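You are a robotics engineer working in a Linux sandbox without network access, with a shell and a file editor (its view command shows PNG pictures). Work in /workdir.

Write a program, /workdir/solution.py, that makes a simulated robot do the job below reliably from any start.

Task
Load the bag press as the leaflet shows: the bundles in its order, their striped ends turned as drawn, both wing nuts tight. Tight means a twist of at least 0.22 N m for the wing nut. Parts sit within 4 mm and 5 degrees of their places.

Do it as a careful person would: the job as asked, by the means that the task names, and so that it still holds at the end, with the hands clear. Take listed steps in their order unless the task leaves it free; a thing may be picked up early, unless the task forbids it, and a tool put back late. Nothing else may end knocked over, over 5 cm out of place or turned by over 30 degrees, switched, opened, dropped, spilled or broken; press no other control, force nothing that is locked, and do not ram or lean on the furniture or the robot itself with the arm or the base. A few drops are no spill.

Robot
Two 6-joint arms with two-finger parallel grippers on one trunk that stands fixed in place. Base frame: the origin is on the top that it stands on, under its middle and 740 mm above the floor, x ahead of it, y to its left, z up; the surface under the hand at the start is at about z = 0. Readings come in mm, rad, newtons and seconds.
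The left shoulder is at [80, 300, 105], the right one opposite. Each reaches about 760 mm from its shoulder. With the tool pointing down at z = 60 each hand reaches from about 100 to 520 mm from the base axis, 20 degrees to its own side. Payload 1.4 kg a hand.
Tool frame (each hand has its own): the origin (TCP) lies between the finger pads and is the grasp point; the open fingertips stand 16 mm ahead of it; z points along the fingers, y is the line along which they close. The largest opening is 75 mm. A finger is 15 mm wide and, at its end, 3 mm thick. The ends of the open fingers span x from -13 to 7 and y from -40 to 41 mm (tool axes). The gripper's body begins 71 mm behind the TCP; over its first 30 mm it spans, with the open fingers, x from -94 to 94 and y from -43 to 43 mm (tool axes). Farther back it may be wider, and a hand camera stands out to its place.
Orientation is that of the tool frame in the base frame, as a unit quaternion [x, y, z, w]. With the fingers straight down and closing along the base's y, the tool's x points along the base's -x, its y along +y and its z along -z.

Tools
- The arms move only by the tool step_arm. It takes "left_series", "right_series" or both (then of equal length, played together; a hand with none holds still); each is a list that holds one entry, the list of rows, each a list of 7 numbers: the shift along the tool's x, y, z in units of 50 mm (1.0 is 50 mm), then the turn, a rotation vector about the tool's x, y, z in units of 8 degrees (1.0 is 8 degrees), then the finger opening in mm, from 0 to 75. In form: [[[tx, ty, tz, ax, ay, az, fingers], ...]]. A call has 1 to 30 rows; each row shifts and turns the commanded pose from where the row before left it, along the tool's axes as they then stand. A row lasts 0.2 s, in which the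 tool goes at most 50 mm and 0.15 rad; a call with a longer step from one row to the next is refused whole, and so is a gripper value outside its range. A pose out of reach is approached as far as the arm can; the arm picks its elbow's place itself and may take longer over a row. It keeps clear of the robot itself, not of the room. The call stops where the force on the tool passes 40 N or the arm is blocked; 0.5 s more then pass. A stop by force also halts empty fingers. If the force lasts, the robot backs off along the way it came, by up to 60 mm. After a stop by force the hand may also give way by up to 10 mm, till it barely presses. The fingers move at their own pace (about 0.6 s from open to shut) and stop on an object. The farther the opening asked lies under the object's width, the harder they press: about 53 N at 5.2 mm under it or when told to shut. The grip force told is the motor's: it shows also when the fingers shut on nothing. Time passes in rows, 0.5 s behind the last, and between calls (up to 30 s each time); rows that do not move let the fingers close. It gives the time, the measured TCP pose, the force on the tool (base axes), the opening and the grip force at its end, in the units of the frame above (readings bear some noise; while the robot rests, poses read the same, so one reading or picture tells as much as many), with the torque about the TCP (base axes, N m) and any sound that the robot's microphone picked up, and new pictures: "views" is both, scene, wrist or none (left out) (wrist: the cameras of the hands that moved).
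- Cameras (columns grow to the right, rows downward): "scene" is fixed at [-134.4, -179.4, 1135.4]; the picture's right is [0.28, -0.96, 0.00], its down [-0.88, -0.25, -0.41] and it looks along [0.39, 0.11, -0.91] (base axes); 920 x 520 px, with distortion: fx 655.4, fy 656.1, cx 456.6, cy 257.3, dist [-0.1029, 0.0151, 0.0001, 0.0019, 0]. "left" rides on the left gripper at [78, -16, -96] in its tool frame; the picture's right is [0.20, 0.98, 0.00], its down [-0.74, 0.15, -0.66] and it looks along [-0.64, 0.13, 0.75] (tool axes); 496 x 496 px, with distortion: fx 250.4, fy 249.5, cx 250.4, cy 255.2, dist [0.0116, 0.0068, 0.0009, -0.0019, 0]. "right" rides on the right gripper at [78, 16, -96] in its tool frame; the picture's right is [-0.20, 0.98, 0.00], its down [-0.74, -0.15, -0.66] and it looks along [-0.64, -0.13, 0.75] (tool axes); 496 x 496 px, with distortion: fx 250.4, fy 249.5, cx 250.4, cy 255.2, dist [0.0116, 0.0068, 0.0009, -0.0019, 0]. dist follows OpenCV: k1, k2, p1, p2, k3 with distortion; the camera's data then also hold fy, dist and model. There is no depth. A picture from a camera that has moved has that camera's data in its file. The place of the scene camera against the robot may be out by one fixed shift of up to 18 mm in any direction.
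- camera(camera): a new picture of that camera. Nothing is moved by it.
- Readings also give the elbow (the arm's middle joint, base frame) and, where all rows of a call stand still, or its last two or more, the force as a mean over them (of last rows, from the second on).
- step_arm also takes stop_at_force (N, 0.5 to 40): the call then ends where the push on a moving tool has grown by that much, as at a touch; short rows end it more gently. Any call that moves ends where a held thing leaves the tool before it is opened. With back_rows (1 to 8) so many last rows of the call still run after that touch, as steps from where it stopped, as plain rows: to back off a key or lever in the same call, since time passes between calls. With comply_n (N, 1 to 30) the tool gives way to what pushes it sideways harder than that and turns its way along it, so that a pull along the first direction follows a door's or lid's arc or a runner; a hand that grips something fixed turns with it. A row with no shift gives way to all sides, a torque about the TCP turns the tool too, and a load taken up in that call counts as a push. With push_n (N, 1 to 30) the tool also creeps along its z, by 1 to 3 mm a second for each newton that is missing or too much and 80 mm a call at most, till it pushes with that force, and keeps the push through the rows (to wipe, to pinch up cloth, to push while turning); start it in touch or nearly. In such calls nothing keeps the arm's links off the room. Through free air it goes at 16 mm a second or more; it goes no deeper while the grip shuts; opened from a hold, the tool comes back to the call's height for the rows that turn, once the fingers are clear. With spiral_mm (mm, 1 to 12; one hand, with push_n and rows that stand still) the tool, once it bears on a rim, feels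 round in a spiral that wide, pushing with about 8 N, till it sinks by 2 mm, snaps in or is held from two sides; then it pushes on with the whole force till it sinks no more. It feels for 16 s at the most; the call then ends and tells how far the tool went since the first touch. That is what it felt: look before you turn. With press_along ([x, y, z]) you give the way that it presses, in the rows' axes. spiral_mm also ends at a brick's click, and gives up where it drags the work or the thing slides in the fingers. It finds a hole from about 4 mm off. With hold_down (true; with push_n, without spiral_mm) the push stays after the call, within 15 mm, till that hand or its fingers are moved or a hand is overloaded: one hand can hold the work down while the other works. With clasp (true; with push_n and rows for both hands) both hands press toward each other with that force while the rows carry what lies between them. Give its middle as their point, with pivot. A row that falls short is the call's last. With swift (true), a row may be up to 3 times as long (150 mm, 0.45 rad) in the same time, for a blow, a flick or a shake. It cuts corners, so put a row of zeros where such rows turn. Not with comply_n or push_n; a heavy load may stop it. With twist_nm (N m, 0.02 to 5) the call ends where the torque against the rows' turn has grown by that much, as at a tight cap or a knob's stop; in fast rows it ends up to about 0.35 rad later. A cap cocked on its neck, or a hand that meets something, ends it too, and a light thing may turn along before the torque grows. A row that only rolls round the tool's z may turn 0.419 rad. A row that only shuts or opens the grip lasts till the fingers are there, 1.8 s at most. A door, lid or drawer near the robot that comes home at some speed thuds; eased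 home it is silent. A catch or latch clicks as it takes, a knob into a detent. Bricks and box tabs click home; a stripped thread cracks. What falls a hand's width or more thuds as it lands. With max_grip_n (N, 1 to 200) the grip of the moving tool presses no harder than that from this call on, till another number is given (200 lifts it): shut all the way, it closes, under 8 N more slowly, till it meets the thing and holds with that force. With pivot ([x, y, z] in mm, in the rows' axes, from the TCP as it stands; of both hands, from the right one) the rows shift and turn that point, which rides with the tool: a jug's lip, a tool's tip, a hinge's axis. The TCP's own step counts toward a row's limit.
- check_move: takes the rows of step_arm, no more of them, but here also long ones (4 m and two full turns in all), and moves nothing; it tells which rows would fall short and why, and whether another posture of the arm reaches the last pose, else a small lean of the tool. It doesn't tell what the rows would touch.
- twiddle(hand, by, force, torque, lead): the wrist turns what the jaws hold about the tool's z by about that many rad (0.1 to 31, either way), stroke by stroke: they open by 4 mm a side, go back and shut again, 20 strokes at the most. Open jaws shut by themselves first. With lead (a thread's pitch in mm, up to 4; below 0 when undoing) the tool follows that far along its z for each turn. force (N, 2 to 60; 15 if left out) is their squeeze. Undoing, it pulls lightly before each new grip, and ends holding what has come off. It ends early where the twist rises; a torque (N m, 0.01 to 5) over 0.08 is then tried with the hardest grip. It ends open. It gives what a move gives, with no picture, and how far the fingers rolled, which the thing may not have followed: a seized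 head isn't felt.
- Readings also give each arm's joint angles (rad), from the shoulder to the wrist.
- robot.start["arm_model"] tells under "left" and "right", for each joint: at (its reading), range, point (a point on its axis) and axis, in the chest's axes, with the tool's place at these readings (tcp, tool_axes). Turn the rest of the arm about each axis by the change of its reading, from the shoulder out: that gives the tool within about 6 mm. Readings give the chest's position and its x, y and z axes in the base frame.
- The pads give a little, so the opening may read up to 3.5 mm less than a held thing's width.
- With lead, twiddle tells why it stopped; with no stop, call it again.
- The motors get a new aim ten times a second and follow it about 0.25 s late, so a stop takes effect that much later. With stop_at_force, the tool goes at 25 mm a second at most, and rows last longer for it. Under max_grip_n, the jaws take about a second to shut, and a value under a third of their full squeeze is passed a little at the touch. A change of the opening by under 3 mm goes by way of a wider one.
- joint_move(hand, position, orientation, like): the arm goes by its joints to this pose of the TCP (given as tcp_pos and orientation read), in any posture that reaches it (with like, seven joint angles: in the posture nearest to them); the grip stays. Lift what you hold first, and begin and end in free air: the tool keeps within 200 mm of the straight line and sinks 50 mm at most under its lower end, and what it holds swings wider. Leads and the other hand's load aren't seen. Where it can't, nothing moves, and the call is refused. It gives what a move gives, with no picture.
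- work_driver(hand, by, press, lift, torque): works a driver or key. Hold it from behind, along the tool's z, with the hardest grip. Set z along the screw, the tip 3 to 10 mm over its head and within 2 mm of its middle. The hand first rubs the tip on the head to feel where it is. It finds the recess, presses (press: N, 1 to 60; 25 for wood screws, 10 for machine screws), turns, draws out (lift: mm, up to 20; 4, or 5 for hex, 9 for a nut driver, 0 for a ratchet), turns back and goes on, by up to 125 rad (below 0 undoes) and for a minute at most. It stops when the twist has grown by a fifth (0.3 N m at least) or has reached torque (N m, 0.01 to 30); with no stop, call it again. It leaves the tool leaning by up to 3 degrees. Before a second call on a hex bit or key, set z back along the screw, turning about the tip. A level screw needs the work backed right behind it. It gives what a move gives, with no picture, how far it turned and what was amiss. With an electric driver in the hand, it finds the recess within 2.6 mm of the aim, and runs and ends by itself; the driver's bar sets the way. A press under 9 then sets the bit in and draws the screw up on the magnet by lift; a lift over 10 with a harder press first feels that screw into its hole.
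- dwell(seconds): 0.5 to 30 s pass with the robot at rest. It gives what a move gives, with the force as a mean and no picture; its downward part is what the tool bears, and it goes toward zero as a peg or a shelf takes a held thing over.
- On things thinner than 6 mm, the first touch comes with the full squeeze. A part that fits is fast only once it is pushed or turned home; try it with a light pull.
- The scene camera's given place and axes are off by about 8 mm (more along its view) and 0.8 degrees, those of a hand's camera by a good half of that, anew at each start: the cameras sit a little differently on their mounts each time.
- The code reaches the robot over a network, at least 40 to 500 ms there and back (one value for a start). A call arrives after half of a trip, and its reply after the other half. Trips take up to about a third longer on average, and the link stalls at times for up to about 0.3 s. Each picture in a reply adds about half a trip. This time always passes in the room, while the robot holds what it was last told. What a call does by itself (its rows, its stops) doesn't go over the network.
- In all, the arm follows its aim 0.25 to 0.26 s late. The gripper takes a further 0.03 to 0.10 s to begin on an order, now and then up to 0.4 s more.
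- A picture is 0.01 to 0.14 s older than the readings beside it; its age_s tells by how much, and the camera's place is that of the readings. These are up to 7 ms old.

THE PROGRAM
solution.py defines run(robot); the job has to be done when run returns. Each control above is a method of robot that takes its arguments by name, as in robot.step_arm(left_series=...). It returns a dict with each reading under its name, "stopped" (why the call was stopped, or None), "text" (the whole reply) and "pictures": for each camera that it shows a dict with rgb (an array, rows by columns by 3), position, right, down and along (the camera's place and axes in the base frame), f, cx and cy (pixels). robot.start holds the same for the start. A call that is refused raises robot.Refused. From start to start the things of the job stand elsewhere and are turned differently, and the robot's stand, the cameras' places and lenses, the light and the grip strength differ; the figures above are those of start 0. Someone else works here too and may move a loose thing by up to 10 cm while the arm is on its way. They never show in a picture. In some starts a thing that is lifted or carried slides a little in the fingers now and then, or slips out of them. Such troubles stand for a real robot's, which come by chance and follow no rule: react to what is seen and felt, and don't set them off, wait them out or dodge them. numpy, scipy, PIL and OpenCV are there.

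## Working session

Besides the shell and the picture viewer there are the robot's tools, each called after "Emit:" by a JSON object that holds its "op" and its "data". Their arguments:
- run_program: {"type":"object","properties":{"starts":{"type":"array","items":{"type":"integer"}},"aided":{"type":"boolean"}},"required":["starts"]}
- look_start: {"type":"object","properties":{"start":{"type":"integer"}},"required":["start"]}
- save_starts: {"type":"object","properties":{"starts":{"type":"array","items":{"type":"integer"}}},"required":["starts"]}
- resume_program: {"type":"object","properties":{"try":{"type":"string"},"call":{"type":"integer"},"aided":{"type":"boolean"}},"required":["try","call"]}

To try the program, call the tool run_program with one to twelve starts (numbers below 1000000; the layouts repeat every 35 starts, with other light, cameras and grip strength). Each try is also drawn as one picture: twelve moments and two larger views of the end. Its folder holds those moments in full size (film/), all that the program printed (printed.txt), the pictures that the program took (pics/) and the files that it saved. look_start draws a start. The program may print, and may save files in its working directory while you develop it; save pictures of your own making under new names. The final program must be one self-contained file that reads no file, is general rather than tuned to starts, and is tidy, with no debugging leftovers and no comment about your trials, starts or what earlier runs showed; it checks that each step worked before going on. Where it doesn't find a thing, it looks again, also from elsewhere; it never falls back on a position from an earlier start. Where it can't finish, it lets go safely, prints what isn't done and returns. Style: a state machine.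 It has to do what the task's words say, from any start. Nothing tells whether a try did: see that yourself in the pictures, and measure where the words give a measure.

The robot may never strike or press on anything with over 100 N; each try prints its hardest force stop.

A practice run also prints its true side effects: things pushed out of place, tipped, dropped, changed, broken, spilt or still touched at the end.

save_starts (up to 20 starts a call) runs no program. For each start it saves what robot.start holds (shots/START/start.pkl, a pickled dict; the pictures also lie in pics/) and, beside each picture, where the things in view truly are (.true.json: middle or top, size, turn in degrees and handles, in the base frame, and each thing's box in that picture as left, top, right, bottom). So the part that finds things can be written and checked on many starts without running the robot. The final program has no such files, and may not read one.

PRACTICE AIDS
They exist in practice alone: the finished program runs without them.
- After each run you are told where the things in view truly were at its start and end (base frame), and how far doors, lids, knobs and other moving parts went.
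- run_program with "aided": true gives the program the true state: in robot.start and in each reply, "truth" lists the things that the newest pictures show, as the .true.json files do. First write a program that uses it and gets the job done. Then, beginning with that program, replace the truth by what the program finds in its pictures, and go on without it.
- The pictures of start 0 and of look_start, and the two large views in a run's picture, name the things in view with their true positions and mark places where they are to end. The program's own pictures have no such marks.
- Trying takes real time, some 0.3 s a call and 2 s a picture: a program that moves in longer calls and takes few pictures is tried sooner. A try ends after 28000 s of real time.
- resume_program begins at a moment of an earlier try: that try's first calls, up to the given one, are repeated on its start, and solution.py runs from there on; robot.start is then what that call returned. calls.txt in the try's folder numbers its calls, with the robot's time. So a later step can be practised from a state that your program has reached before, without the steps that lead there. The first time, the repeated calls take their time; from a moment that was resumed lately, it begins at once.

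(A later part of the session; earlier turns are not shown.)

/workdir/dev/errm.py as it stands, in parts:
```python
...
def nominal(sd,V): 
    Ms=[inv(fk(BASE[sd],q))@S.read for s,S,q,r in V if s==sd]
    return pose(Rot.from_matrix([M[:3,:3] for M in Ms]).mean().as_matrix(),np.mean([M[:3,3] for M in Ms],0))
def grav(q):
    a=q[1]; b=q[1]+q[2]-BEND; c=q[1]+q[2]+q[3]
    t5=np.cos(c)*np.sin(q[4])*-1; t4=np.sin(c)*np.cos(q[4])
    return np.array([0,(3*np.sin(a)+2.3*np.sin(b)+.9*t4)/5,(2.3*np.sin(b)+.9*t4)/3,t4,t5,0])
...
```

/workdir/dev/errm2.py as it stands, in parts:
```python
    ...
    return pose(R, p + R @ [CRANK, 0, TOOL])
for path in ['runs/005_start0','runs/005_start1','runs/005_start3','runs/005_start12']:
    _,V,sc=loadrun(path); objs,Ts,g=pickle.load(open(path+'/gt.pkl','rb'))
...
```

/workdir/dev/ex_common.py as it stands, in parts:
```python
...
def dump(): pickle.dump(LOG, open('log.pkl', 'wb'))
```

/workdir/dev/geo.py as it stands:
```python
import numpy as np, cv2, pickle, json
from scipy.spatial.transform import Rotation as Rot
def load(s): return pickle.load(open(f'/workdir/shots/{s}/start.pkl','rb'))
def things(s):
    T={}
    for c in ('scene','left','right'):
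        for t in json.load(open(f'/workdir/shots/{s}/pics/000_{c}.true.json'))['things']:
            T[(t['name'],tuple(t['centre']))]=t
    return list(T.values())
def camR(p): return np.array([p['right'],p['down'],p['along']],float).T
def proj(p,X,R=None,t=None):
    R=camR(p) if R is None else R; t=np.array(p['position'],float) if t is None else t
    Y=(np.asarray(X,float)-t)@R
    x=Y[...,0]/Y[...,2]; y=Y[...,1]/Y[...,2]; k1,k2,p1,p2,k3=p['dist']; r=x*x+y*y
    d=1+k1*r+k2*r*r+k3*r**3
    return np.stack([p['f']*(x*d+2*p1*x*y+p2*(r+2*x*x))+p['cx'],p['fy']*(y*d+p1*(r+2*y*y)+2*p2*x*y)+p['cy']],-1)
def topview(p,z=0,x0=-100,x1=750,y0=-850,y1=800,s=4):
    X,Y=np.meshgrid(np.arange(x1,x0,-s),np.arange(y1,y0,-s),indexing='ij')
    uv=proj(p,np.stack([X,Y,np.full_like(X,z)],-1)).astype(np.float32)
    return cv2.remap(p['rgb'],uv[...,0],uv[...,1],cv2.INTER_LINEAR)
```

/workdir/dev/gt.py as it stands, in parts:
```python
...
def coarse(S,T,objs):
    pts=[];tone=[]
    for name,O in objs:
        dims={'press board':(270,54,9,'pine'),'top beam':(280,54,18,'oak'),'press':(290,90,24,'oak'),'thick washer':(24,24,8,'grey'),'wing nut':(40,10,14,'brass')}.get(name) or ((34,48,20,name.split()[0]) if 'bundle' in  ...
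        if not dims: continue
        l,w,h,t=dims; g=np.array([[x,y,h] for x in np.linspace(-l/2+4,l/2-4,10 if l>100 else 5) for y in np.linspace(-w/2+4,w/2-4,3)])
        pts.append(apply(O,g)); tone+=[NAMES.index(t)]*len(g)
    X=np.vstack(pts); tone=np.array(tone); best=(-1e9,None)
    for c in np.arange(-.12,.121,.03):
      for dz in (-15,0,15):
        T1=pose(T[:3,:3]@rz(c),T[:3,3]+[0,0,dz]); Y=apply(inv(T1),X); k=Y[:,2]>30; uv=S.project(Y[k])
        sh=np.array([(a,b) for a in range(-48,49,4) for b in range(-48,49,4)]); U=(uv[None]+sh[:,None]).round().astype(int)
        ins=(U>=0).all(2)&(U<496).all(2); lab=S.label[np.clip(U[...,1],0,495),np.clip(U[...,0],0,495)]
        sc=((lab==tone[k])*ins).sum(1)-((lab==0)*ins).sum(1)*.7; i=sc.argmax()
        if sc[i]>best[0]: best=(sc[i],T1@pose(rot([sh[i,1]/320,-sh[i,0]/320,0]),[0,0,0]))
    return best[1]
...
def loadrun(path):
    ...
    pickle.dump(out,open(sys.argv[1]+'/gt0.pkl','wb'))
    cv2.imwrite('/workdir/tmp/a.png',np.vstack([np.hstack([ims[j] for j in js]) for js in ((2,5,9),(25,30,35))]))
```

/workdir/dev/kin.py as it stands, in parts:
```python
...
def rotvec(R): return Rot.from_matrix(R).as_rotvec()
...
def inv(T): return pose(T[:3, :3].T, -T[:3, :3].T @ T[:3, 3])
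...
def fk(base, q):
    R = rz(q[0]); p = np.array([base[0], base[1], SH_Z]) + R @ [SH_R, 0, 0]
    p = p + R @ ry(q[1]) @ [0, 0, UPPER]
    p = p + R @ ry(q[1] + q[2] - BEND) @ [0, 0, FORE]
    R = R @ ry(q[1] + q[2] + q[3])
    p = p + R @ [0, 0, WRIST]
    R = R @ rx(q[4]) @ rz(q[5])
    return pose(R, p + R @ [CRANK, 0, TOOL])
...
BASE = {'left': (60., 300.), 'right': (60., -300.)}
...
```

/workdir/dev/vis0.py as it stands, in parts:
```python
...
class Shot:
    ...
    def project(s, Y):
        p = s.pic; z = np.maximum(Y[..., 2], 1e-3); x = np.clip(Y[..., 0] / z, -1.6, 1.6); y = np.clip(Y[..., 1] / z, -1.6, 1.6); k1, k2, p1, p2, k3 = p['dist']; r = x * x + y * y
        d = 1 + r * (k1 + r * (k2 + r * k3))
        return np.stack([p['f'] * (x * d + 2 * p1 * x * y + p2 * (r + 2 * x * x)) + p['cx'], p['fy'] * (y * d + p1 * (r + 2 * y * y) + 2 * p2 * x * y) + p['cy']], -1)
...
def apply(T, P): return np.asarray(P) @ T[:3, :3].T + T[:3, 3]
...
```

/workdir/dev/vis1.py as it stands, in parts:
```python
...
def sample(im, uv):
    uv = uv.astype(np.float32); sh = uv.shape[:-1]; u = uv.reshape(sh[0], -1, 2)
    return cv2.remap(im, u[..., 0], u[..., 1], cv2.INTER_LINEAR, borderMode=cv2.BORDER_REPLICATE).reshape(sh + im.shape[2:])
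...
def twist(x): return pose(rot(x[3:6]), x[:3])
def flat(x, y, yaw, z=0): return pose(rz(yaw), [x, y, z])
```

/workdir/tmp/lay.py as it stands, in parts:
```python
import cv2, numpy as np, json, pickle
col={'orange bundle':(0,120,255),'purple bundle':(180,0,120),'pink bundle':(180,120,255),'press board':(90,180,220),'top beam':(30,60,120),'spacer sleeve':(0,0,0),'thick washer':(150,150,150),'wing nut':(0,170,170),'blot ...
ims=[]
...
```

```bash
cd /workdir; cat > tmp/t.py <<'E'
import sys; sys.path.insert(0,'dev')
from gt import *
import geo
path='runs/005_start0'; _,V,sc=loadrun(path); objs,Ts,g=pickle.load(open(path+'/gt.pkl','rb'))
def rectify(O,fn,ur,vr,s,pick,n=4,grid=20):
    u,v=np.meshgrid(np.arange(*ur,s),np.arange(vr[1],vr[0],-s)); X=apply(O,fn(u,v)); c=[]
    for (sd,S,q,r),T in zip(V,Ts):
        Y=apply(inv(T),X); uv=S.project(Y); ok=(uv>0).all(-1)&(uv<495).all(-1)&(Y[...,2]>20)
        im=sample(S.rgb,uv); ok&=~((uv[...,1]>190)&(im.mean(-1)<75)); c.append((ok.mean()**4*pick(inv(O)@T)/np.linalg.norm(Y,axis=-1).mean(),np.where(ok[...,None],im,np.nan)))
    c.sort(key=lambda a:-a[0]); im=np.nan_to_num(np.nanmedian([a[1] for a in c[:n]],0)); im=np.clip(im*1.2,0,255).astype(np.uint8)[...,::-1].copy()
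    for a in range(int(np.ceil(ur[0]/grid))*grid,int(ur[1]),grid):
        x=int((a-ur[0])/s); cv2.putText(im,str(a),(x-8,10),0,.3,(0,0,255))
        for b in range(int(np.ceil(vr[0]/grid))*grid,int(vr[1]),grid): y=int((vr[1]-b)/s); cv2.circle(im,(x,y),1,(0,0,255),-1); cv2.putText(im,str(b),(0,y+3),0,.3,(0,0,255))
    return im
D=dict(objs)
a=rectify(D['purple bundle'],lambda u,v:np.stack([u,v,0*u+20],-1),(-100,100),(-35,35),.25,lambda M:1,grid=10)
nut=[O for n,O in objs if n=='wing nut'][1]
b=rectify(nut,lambda u,v:np.stack([u,0*u,v],-1),(-35,35),(-5,32),.1,lambda M:abs(M[1,3])/np.linalg.norm(M[:3,3])**1.5,n=1,grid=5)
lf=flat(595,-1,np.radians(-99)); t=np.arcsin(265/297)
c=rectify(lf,lambda u,v:np.stack([u,-96.5+v*np.cos(t),v*np.sin(t)],-1),(-230,230),(-20,320),.5,lambda M:1,n=12)
o=np.zeros((700,1750,3),np.uint8); o[:a.shape[0],:a.shape[1]]=a; o[300:300+b.shape[0],:b.shape[1]]=b; o[:c.shape[0],820:820+c.shape[1]]=c
cv2.imwrite('tmp/a.png',o)
E
python3 tmp/t.py 2>/dev/null
```

```text
(no output)
```

View /workdir/tmp/a.png

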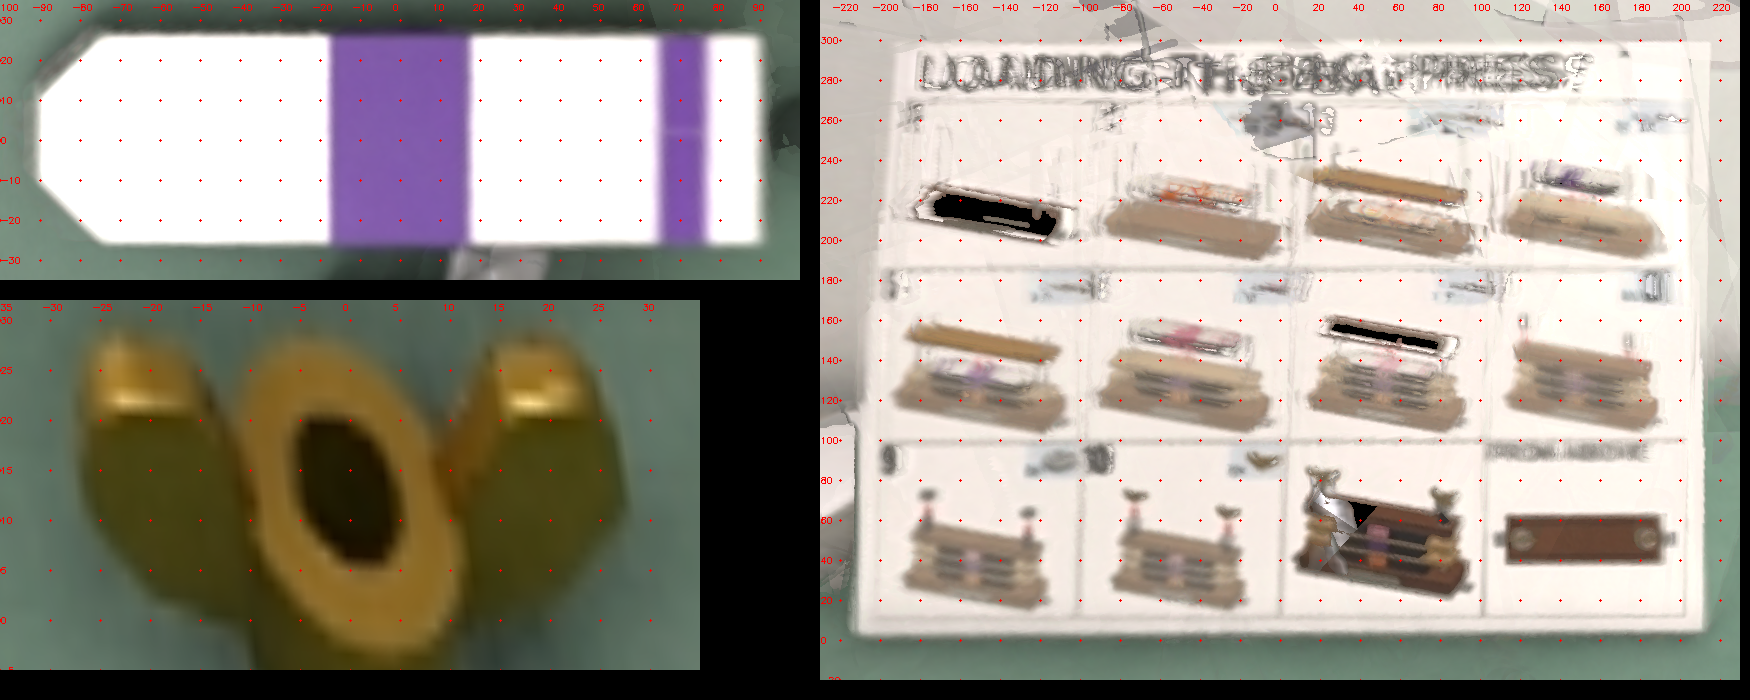

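```bash
cd /workdir; cat > tmp/t.py <<'E'
import sys; sys.path.insert(0,'dev')
from gt import *
from errm import nominal, grav
out=[]
for path in ['runs/005_start0','runs/005_start1','runs/005_start3','runs/005_start12']:
    _,V,sc=loadrun(path); objs,Ts,g=pickle.load(open(path+'/gt.pkl','rb'))
    for sd in BASE:
        C=nominal(sd,V); W=[(S,q,r,T) for (s,S,q,r),T in zip(V,Ts) if s==sd]
        def f(x):
            p=x.reshape(4,6); o=[]
            for S,q,r,T in W:
                P=flat(*BASE[sd],0)@twist(p[3])@fk((0,0),q+p[0]+p[2]*grav(q))@twist(p[1])@C; o.append(np.r_[T[:3,3]-P[:3,3],np.degrees(rotvec(T[:3,:3]@P[:3,:3].T))*5])
            return np.r_[np.ravel(o)*2,p[0]/.05,p[1,:3]/8,p[1,3:]/.01,p[2]/.05,p[3,:3]/15,p[3,3:]/[.02,.02,1e-4]]
        p=least_squares(f,np.zeros(24),x_scale='jac',loss='cauchy').x.reshape(4,6); M=twist(p[1])@C
        im=np.percentile([S.rgb for S,_,_,_ in W],70,axis=0).astype(np.float32); out.append((sd,M,im,W[0][0])); print(sd,M[:3,3],np.degrees(p[1,3:]))
pickle.dump([(a,b,c,{k:v for k,v in S.pic.items() if k!='rgb'}) for a,b,c,S in out],open('tmp/mounts.pkl','wb'))
ims=[]
for sg in (1,-1):
  for mode in (0,1):
    row=[]
    for sd,M,im,S in out:
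        u,v=np.meshgrid(np.arange(-30,20,.25),np.arange(-25,25,.25))
        X=np.stack([u,0*u+sg*37.5,v],-1) if mode==0 else np.stack([0*u+6,sg*(u+50),v],-1)
        r=sample(im,S.project(apply(inv(M),X))); r=np.clip(r*1.8,0,255).astype(np.uint8)
        for a in range(-30,20,5):
            for b in range(-25,25,5): cv2.circle(r,((a+30)*4,(b+25)*4),1 if (a or b) else 3,(255,0,0) if a%10 or b%10 else (255,255,0),-1)
        row.append(r)
    ims.append(np.hstack(row))
cv2.imwrite('tmp/a.png',np.vstack(ims)[...,::-1])
E
python3 tmp/t.py 2>/dev/null
```

```text
left [  80.44  -16.87 -105.51] [-0.29 -0.18 -0.02]
right [  75.97   12.63 -101.4 ] [0.6  0.01 0.04]
left [ 78.61 -15.7  -97.27] [-0.28 -0.19 -0.01]
right [  84.55   19.85 -102.34] [-0.13 -0.22 -0.  ]
left [ 76.73 -17.36 -92.05] [-0.05 -0.02  0.02]
right [  86.15   17.42 -100.75] [-0.12  0.18 -0.06]
left [ 76.98 -14.32 -96.11] [-0.54 -0.07 -0.01]
right [  80.21   16.35 -105.6 ] [ 0.29  0.03 -0.05]
```

View /workdir/tmp/a.png

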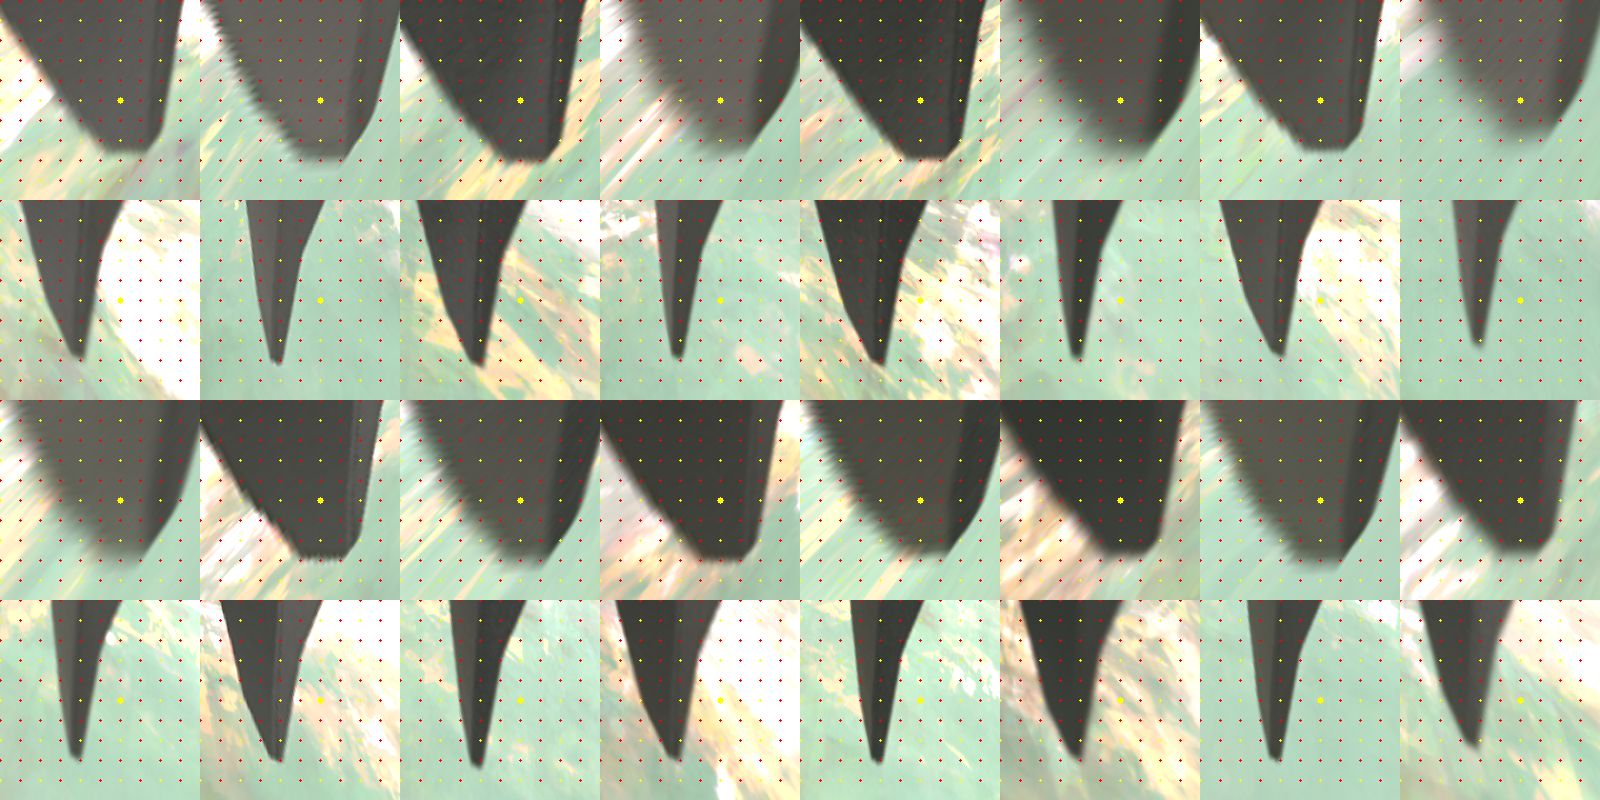

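```bash
cd /workdir; ls -la . dev runs tmp | head -120; wc -l dev/*.py
```

```text
.:
total 44
drwxr-xr-x  8 agent agent 4096 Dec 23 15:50 .
drwxr-xr-x 22 root  root  4096 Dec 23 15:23 ..
drwxr-xr-x  2 agent agent 4096 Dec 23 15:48 dev
drwxr-xr-x  2 agent agent 4096 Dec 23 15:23 pics
drwxr-xr-x  9 agent agent 4096 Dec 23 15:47 runs
drwxr-xr-x 42 agent agent 4096 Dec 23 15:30 shots
-rw-r--r--  1 agent agent 5080 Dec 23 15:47 solution.py
drwxr-xr-x  3 agent agent 4096 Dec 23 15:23 start0
drwxr-xr-x  2 agent agent 4096 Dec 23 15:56 tmp

dev:
total 72
drwxr-xr-x 2 agent agent 4096 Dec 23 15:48 .
drwxr-xr-x 8 agent agent 4096 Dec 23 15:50 ..
-rw-r--r-- 1 agent agent 2756 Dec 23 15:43 ba.py
-rw-r--r-- 1 agent agent  882 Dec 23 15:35 crop.py
-rw-r--r-- 1 agent agent 1815 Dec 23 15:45 errm.py
-rw-r--r-- 1 agent agent 1803 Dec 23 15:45 errm2.py
-rw-r--r-- 1 agent agent 1400 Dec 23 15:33 ex1.py
-rw-r--r-- 1 agent agent 1197 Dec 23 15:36 ex2.py
-rw-r--r-- 1 agent agent  657 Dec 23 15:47 ex3.py
-rw-r--r-- 1 agent agent 2295 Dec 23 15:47 ex_common.py
-rw-r--r-- 1 agent agent 1106 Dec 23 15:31 geo.py
-rw-r--r-- 1 agent agent 5433 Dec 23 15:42 gt.py
-rw-r--r-- 1 agent agent 1759 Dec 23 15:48 hand.py
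-rw-r--r-- 1 agent agent 2128 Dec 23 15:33 kin.py
-rw-r--r-- 1 agent agent  594 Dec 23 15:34 mont.py
-rw-r--r-- 1 agent agent 2279 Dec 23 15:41 vis0.py
-rw-r--r-- 1 agent agent 3132 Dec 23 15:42 vis1.py

runs:
total 36
drwxr-xr-x 9 agent agent 4096 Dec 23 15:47 .
drwxr-xr-x 8 agent agent 4096 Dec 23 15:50 ..
drwxr-xr-x 3 agent agent 4096 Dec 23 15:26 002_start1
drwxr-xr-x 4 agent agent 4096 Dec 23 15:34 004_start0
drwxr-xr-x 4 agent agent 4096 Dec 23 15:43 005_start0
drwxr-xr-x 4 agent agent 4096 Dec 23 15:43 005_start1
drwxr-xr-x 4 agent agent 4096 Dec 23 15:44 005_start12
drwxr-xr-x 4 agent agent 4096 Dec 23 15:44 005_start3
drwxr-xr-x 4 agent agent 4096 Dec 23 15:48 006_start1

tmp:
total 61460
drwxr-xr-x 2 agent agent     4096 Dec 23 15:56 .
drwxr-xr-x 8 agent agent     4096 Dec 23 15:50 ..
-rw-r--r-- 1 agent agent  1548609 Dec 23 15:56 a.png
-rw-r--r-- 1 agent agent  1433557 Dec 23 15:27 b.png
-rw-r--r-- 1 agent agent   254906 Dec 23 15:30 lay.png
-rw-r--r-- 1 agent agent     1926 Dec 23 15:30 lay.py
-rw-r--r-- 1 agent agent  5030950 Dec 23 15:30 leaf.png
-rw-r--r-- 1 agent agent  5293534 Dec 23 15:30 m0.png
-rw-r--r-- 1 agent agent  5607384 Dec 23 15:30 m16.png
-rw-r--r-- 1 agent agent  5234897 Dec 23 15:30 m24.png
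-rw-r--r-- 1 agent agent  5317148 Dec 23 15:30 m32.png
-rw-r--r-- 1 agent agent  5489845 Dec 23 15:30 m8.png
-rw-r--r-- 1 agent agent      323 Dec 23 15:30 mont.py
-rw-r--r-- 1 agent agent 23622943 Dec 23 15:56 mounts.pkl
-rw-r--r-- 1 agent agent      730 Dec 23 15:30 stat.py
-rw-r--r-- 1 agent agent     1687 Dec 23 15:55 t.py
-rw-r--r-- 1 agent agent  4043456 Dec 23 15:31 top.png
-rw-r--r-- 1 agent agent      304 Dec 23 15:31 top.py
   41 dev/ba.py
   13 dev/crop.py
   23 dev/errm.py
   25 dev/errm2.py
   27 dev/ex1.py
   22 dev/ex2.py
   12 dev/ex3.py
   38 dev/ex_common.py
   20 dev/geo.py
   85 dev/gt.py
   27 dev/hand.py
   40 dev/kin.py
    8 dev/mont.py
   30 dev/vis0.py
   46 dev/vis1.py
  457 total
```

```bash
cd /workdir; cat dev/kin.py dev/ex_common.py dev/vis0.py dev/vis1.py
```

```text
import numpy as np, cv2, pickle, time
from scipy.spatial.transform import Rotation as Rot

def rot(v): return cv2.Rodrigues(np.asarray(v, float))[0]
def rotvec(R): return Rot.from_matrix(R).as_rotvec()
def pose(R, p):
    T = np.eye(4); T[:3, :3] = R; T[:3, 3] = p; return T
def inv(T): return pose(T[:3, :3].T, -T[:3, :3].T @ T[:3, 3])
def rz(a): return rot([0, 0, a])
def ry(a): return rot([0, a, 0])
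def rx(a): return rot([a, 0, 0])
def wrap(a): return (a + np.pi) % (2 * np.pi) - np.pi
DOWN = np.diag([-1., 1., -1.])
UPPER, FORE, WRIST, TOOL, CRANK, SH_R, SH_Z = 264.0, 252.2, 74.0, 166.3, 44.0, 20.0, 105.0
BEND = 0.240
LO = np.array([-2.58, -1.535, 0.035, -1.535, -1.535, -2.059]); HI = np.array([2.58, 2.059, 3.054, 1.535, 1.535, 2.059])
# own joint vector: yaw (ccw), shoulder, elbow, wrist pitch, wrist side, roll
def fk(base, q):
    R = rz(q[0]); p = np.array([base[0], base[1], SH_Z]) + R @ [SH_R, 0, 0]
    p = p + R @ ry(q[1]) @ [0, 0, UPPER]
    p = p + R @ ry(q[1] + q[2] - BEND) @ [0, 0, FORE]
    R = R @ ry(q[1] + q[2] + q[3])
    p = p + R @ [0, 0, WRIST]
    R = R @ rx(q[4]) @ rz(q[5])
    return pose(R, p + R @ [CRANK, 0, TOOL])
def ik(base, T):
    R = T[:3, :3]; W = T[:3, 3] - R @ [CRANK, 0, TOOL] - [base[0], base[1], SH_Z]
    q0 = np.arctan2(W[1], W[0]); L = rz(-q0) @ R
    pitch = np.arctan2(L[0, 2], L[2, 2]) % (2 * np.pi); q4 = -np.arcsin(np.clip(L[1, 2], -1, 1))
    M = rx(-q4) @ ry(-pitch) @ L; q5 = np.arctan2(M[1, 0], M[0, 0])
    r = np.hypot(W[0], W[1]) - SH_R - WRIST * np.sin(pitch); h = W[2] - WRIST * np.cos(pitch)
    c = (r * r + h * h - UPPER ** 2 - FORE ** 2) / (2 * UPPER * FORE)
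    if abs(c) > 1: return None
    e = np.arccos(c); q1 = np.arctan2(r, h) - np.arctan2(FORE * np.sin(e), UPPER + FORE * np.cos(e))
    return np.array([q0, q1, e + BEND, pitch - q1 - e - BEND, q4, q5])
BASE = {'left': (60., 300.), 'right': (60., -300.)}
def own(side, j):
    s = -1 if side == 'left' else 1
    return np.array([s * j[0], j[1], j[3], j[4], s * (j[5] - np.pi / 2), s * j[6]])
def tcp(r, side): return pose(Rot.from_quat(r[side + '_orientation']).as_matrix(), r[side + '_tcp_pos'])
np.set_printoptions(precision=2, suppress=True, linewidth=200)
LOG = []; OUT = open('out.txt', 'w')
class Arm:
    def __init__(s, robot, side):
        s.robot, s.side, s.base = robot, side, BASE[side]
        s.r = robot.start; s.cmd = tcp(s.r, side); s.w = 75.
    def rows(s, Ts, w=None, **kw):
        if w is not None: s.w = w
        rows = []; C = s.cmd
        for T in Ts:
            D = inv(C) @ T; rows.append([*(D[:3, 3] / 50), *(np.degrees(rotvec(D[:3, :3])) / 8), s.w]); C = T
        rows = [[float(v) for v in r] for r in rows]
        for i in range(0, len(rows), 30):
            k = dict(kw)
            if i + 30 < len(rows): k.pop('views', None)
            s.r = s.robot.step_arm(**{s.side + '_series': [rows[i:i + 30]]}, **k)
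        s.cmd = C; s.note(); return s.r
    def note(s):
        T = tcp(s.r, s.side)
        LOG.append((s.side, s.cmd.copy(), {k: v for k, v in s.r.items()}))
        print(file=OUT, end=' '); (lambda *a: print(*a, file=OUT, flush=True))(s.side, 't', s.r['t'], 'cmd', s.cmd[:3, 3], 'err', T[:3, 3] - s.cmd[:3, 3], 'rot', np.degrees(rotvec(T[:3, :3] @ s.cmd[:3, :3].T)), 'F', s.r[s.side + '_force'], 'w', s.r[s.side + '_gripper_width'], s.r['stopped'])
    def go(s, T, w=None, step=40, hold=0, **kw):
        a, b = ik(s.base, s.cmd), ik(s.base, T)
        if b is None or (b < LO).any() or (b > HI).any(): print('unreachable', T[:3, 3], b); return s.r
        n = 1
        while True:
            Ts = [fk(s.base, a + (b - a) * k / n) for k in range(n + 1)]
            if all(np.linalg.norm(A[:3, 3] - B[:3, 3]) <= step and np.linalg.norm(rotvec(A[:3, :3].T @ B[:3, :3])) < .14 for A, B in zip(Ts, Ts[1:])): break
            n += 1
        return s.rows(Ts[1:] + [T] * hold, w, **kw)
    def line(s, T, w=None, step=40, hold=0, **kw):
        A = s.cmd; v = rotvec(A[:3, :3].T @ T[:3, :3]); d = T[:3, 3] - A[:3, 3]
        n = int(max(np.linalg.norm(d) / step, np.linalg.norm(v) / .14)) + 1
        return s.rows([pose(A[:3, :3] @ rot(v * k / n), A[:3, 3] + d * k / n) for k in range(1, n + 1)] + [T] * hold, w, **kw)
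def down(x, y, z, yaw=0, tilt=0):
    return pose(rz(np.radians(yaw)) @ ry(-np.radians(tilt)) @ DOWN, [x, y, z])
def shift(T, *d): return pose(T[:3, :3], T[:3, 3] + d)
def dump(): pickle.dump(LOG, open('log.pkl', 'wb'))
from kin import *
TABLE_RGB = np.array([95., 115., 101.])
# material: log(R/G), log(B/G) prototypes
TONES = dict(table=[(-.19, -.13), (-.24,-.14)], grey=[(0.01, -.02)], pine=[(.22, -.48), (.17,-.36), (.27,-.58)], oak=[(.40, -.38), (.28, -.22), (.5,-.55)], orange=[(.62, -.93), (.45,-.75),(.8,-1.2)],
             purple=[(.5, .85), (.28,.48)], pink=[(.48, .2), (.25,.12)], brass=[(.2, -.95), (.03, -1.0), (.05,-.6)])
NAMES = list(TONES) + ['black']
class Shot:
    def __init__(s, pic):
        s.pic = pic; s.read = pose(Rot.from_matrix(np.array([pic['right'], pic['down'], pic['along']]).T).as_matrix(), pic['position']); s.T = s.read
        rgb = pic['rgb'].astype(np.float32); s.h, s.w = rgb.shape[:2]
        sm = cv2.GaussianBlur(rgb, (0, 0), 1.0) + 1
        a, b = np.log(sm[..., 0] / sm[..., 1]), np.log(sm[..., 2] / sm[..., 1])
        green = (a + b < -.22) & (a < -.07) & (b>-.4) & (sm[..., 1] > 35)
        gain = TABLE_RGB / np.median(rgb[green], 0)
        s.rgb = rgb * gain.astype(np.float32)
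        sm = cv2.GaussianBlur(s.rgb, (0, 0), .8) + 2
        s.a, s.b, s.v = np.log(sm[..., 0] / sm[..., 1]), np.log(sm[..., 2] / sm[..., 1]), sm.mean(2)
        d = np.array([np.min([(s.a - u) ** 2 + .5*(s.b - v) ** 2 for u, v in TONES[n]], 0) for n in TONES])
        s.label = d.argmin(0).astype(np.uint8)
        s.label[(s.label == 1) & (s.v < 75)] = NAMES.index('black')
    def project(s, Y):
        p = s.pic; z = np.maximum(Y[..., 2], 1e-3); x = np.clip(Y[..., 0] / z, -1.6, 1.6); y = np.clip(Y[..., 1] / z, -1.6, 1.6); k1, k2, p1, p2, k3 = p['dist']; r = x * x + y * y
        d = 1 + r * (k1 + r * (k2 + r * k3))
        return np.stack([p['f'] * (x * d + 2 * p1 * x * y + p2 * (r + 2 * x * x)) + p['cx'], p['fy'] * (y * d + p1 * (r + 2 * y * y) + 2 * p2 * x * y) + p['cy']], -1)
    def rays(s, uv):
        p = s.pic; K = np.array([[p['f'], 0, p['cx']], [0, p['fy'], p['cy']], [0, 0, 1]])
        xy = cv2.undistortPoints(np.asarray(uv, float).reshape(-1, 1, 2), K, np.asarray(p['dist'], float)).reshape(-1, 2)
        return np.c_[xy, np.ones(len(xy))]
def apply(T, P): return np.asarray(P) @ T[:3, :3].T + T[:3, 3]
PAL = np.array([(0,90,0),(220,220,220),(230,200,100),(130,70,30),(255,120,0),(130,0,200),(255,130,200),(255,255,0),(30,30,30)],np.uint8)
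from vis0 import *
from scipy.optimize import least_squares
def sample(im, uv):
    uv = uv.astype(np.float32); sh = uv.shape[:-1]; u = uv.reshape(sh[0], -1, 2)
    return cv2.remap(im, u[..., 0], u[..., 1], cv2.INTER_LINEAR, borderMode=cv2.BORDER_REPLICATE).reshape(sh + im.shape[2:])
def rect(l, w): return np.array([[l, w], [-l, w], [-l, -w], [l, -w]]) / 2
def prism_edges(poly, z0, z1, eye, step=8):
    P, D = [], []
    n = len(poly); nrm = [np.array([(poly[(i+1)%n] - poly[i])[1], -(poly[(i+1)%n] - poly[i])[0]]) for i in range(n)]
    front = [nrm[i] @ (eye[:2] - poly[i]) > 0 for i in range(n)]
    for i in range(n):
        a, b = poly[i], poly[(i + 1) % n]; L = np.linalg.norm(b - a); k = max(int(L / step), 2)
        t = (np.arange(k) + .5) / k; t = (2 + t * (L - 4)) / L
        P.append(np.c_[a + np.outer(t, b - a), np.full(k, z0 if front[i] else z1)]); D.append(np.tile([*((b - a) / L), 0], (k, 1)))
    return np.vstack(P), np.vstack(D)
def ring_edges(c, r, z0, z1, eye, n=24):
    a = np.arange(n) * 2 * np.pi / n; u = np.c_[np.cos(a), np.sin(a)]
    front = (u * (eye[:2] - c - r * u)).sum(1) > 0
    return np.c_[c + r * u, np.where(front, z0, z1)], np.c_[-u[:, 1], u[:, 0], 0 * a]
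def hole_edges(c, r, z, n=16):
    a = np.arange(n) * 2 * np.pi / n; u = np.c_[np.cos(a), np.sin(a)]
    return np.c_[c + r * u, np.full(n, z)], -np.c_[-u[:, 1], u[:, 0], 0 * a]
def side_edges(c, r, zs, eye):
    e = eye[:2] - c; d = np.linalg.norm(e); a0 = np.arctan2(e[1], e[0]); h = np.arccos(min(r / d, 1)); P, D = [], []
    for sg in (1, -1):
        P += [[*(c + r * np.array([np.cos(a0 + sg * h), np.sin(a0 + sg * h)])), z] for z in zs]; D += [[0, 0, sg]] * len(zs)
    return np.array(P), np.array(D, float)
def find_edges(S, M, P, D, inner, outer, reach):
    """M: part->camera. returns found uv, normals, ok"""
    Y = apply(M, P); uv = S.project(Y); t = S.project(apply(M, P + .2 * D)) - uv; t /= np.linalg.norm(t, axis=1, keepdims=True) + 1e-9
    n = np.c_[-t[:, 1], t[:, 0]]
    off = np.arange(-reach - 3, reach + 3.01, .5)
    G = uv[:, None] + off[None, :, None] * n[:, None]
    prof = (sample(S.rgb, G) + sample(S.rgb, G + t[:, None]) + sample(S.rgb, G - t[:, None])) / 3
    g = np.linalg.norm(prof[:, 8:-4] - prof[:, 4:-8], axis=2)
    lab = S.label[np.clip(G[..., 1].round().astype(int), 0, S.h - 1), np.clip(G[..., 0].round().astype(int), 0, S.w - 1)]
    sc = g * np.isin(lab[:, :-12], [NAMES.index(k) for k in inner]) * np.isin(lab[:, 12:], [NAMES.index(k) for k in outer])
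    peak = np.zeros_like(g, bool); peak[:, 1:-1] = (g[:, 1:-1] >= g[:, 2:]) & (g[:, 1:-1] >= g[:, :-2])
    o = off[6:-6]; sc = np.minimum(sc,60) * peak * np.exp(-.7 * (o / reach) ** 2)
    k = np.clip(sc.argmax(1), 1, len(o) - 2); i = np.arange(len(k))
    d = o[k] + .25 * (g[i, k - 1] - g[i, k + 1]) / np.minimum(g[i, k - 1] - 2 * g[i, k] + g[i, k + 1], -1e-6)
    f = uv + d[:, None] * n
    ok = (sc[i, k] > 8) & (Y[:, 2] > 20) & (f > 4).all(1) & (f < [S.w - 5, S.h - 5]).all(1) & (abs(d)<reach+1)
    return f, n, ok
def twist(x): return pose(rot(x[3:6]), x[:3])
def flat(x, y, yaw, z=0): return pose(rz(yaw), [x, y, z])
```

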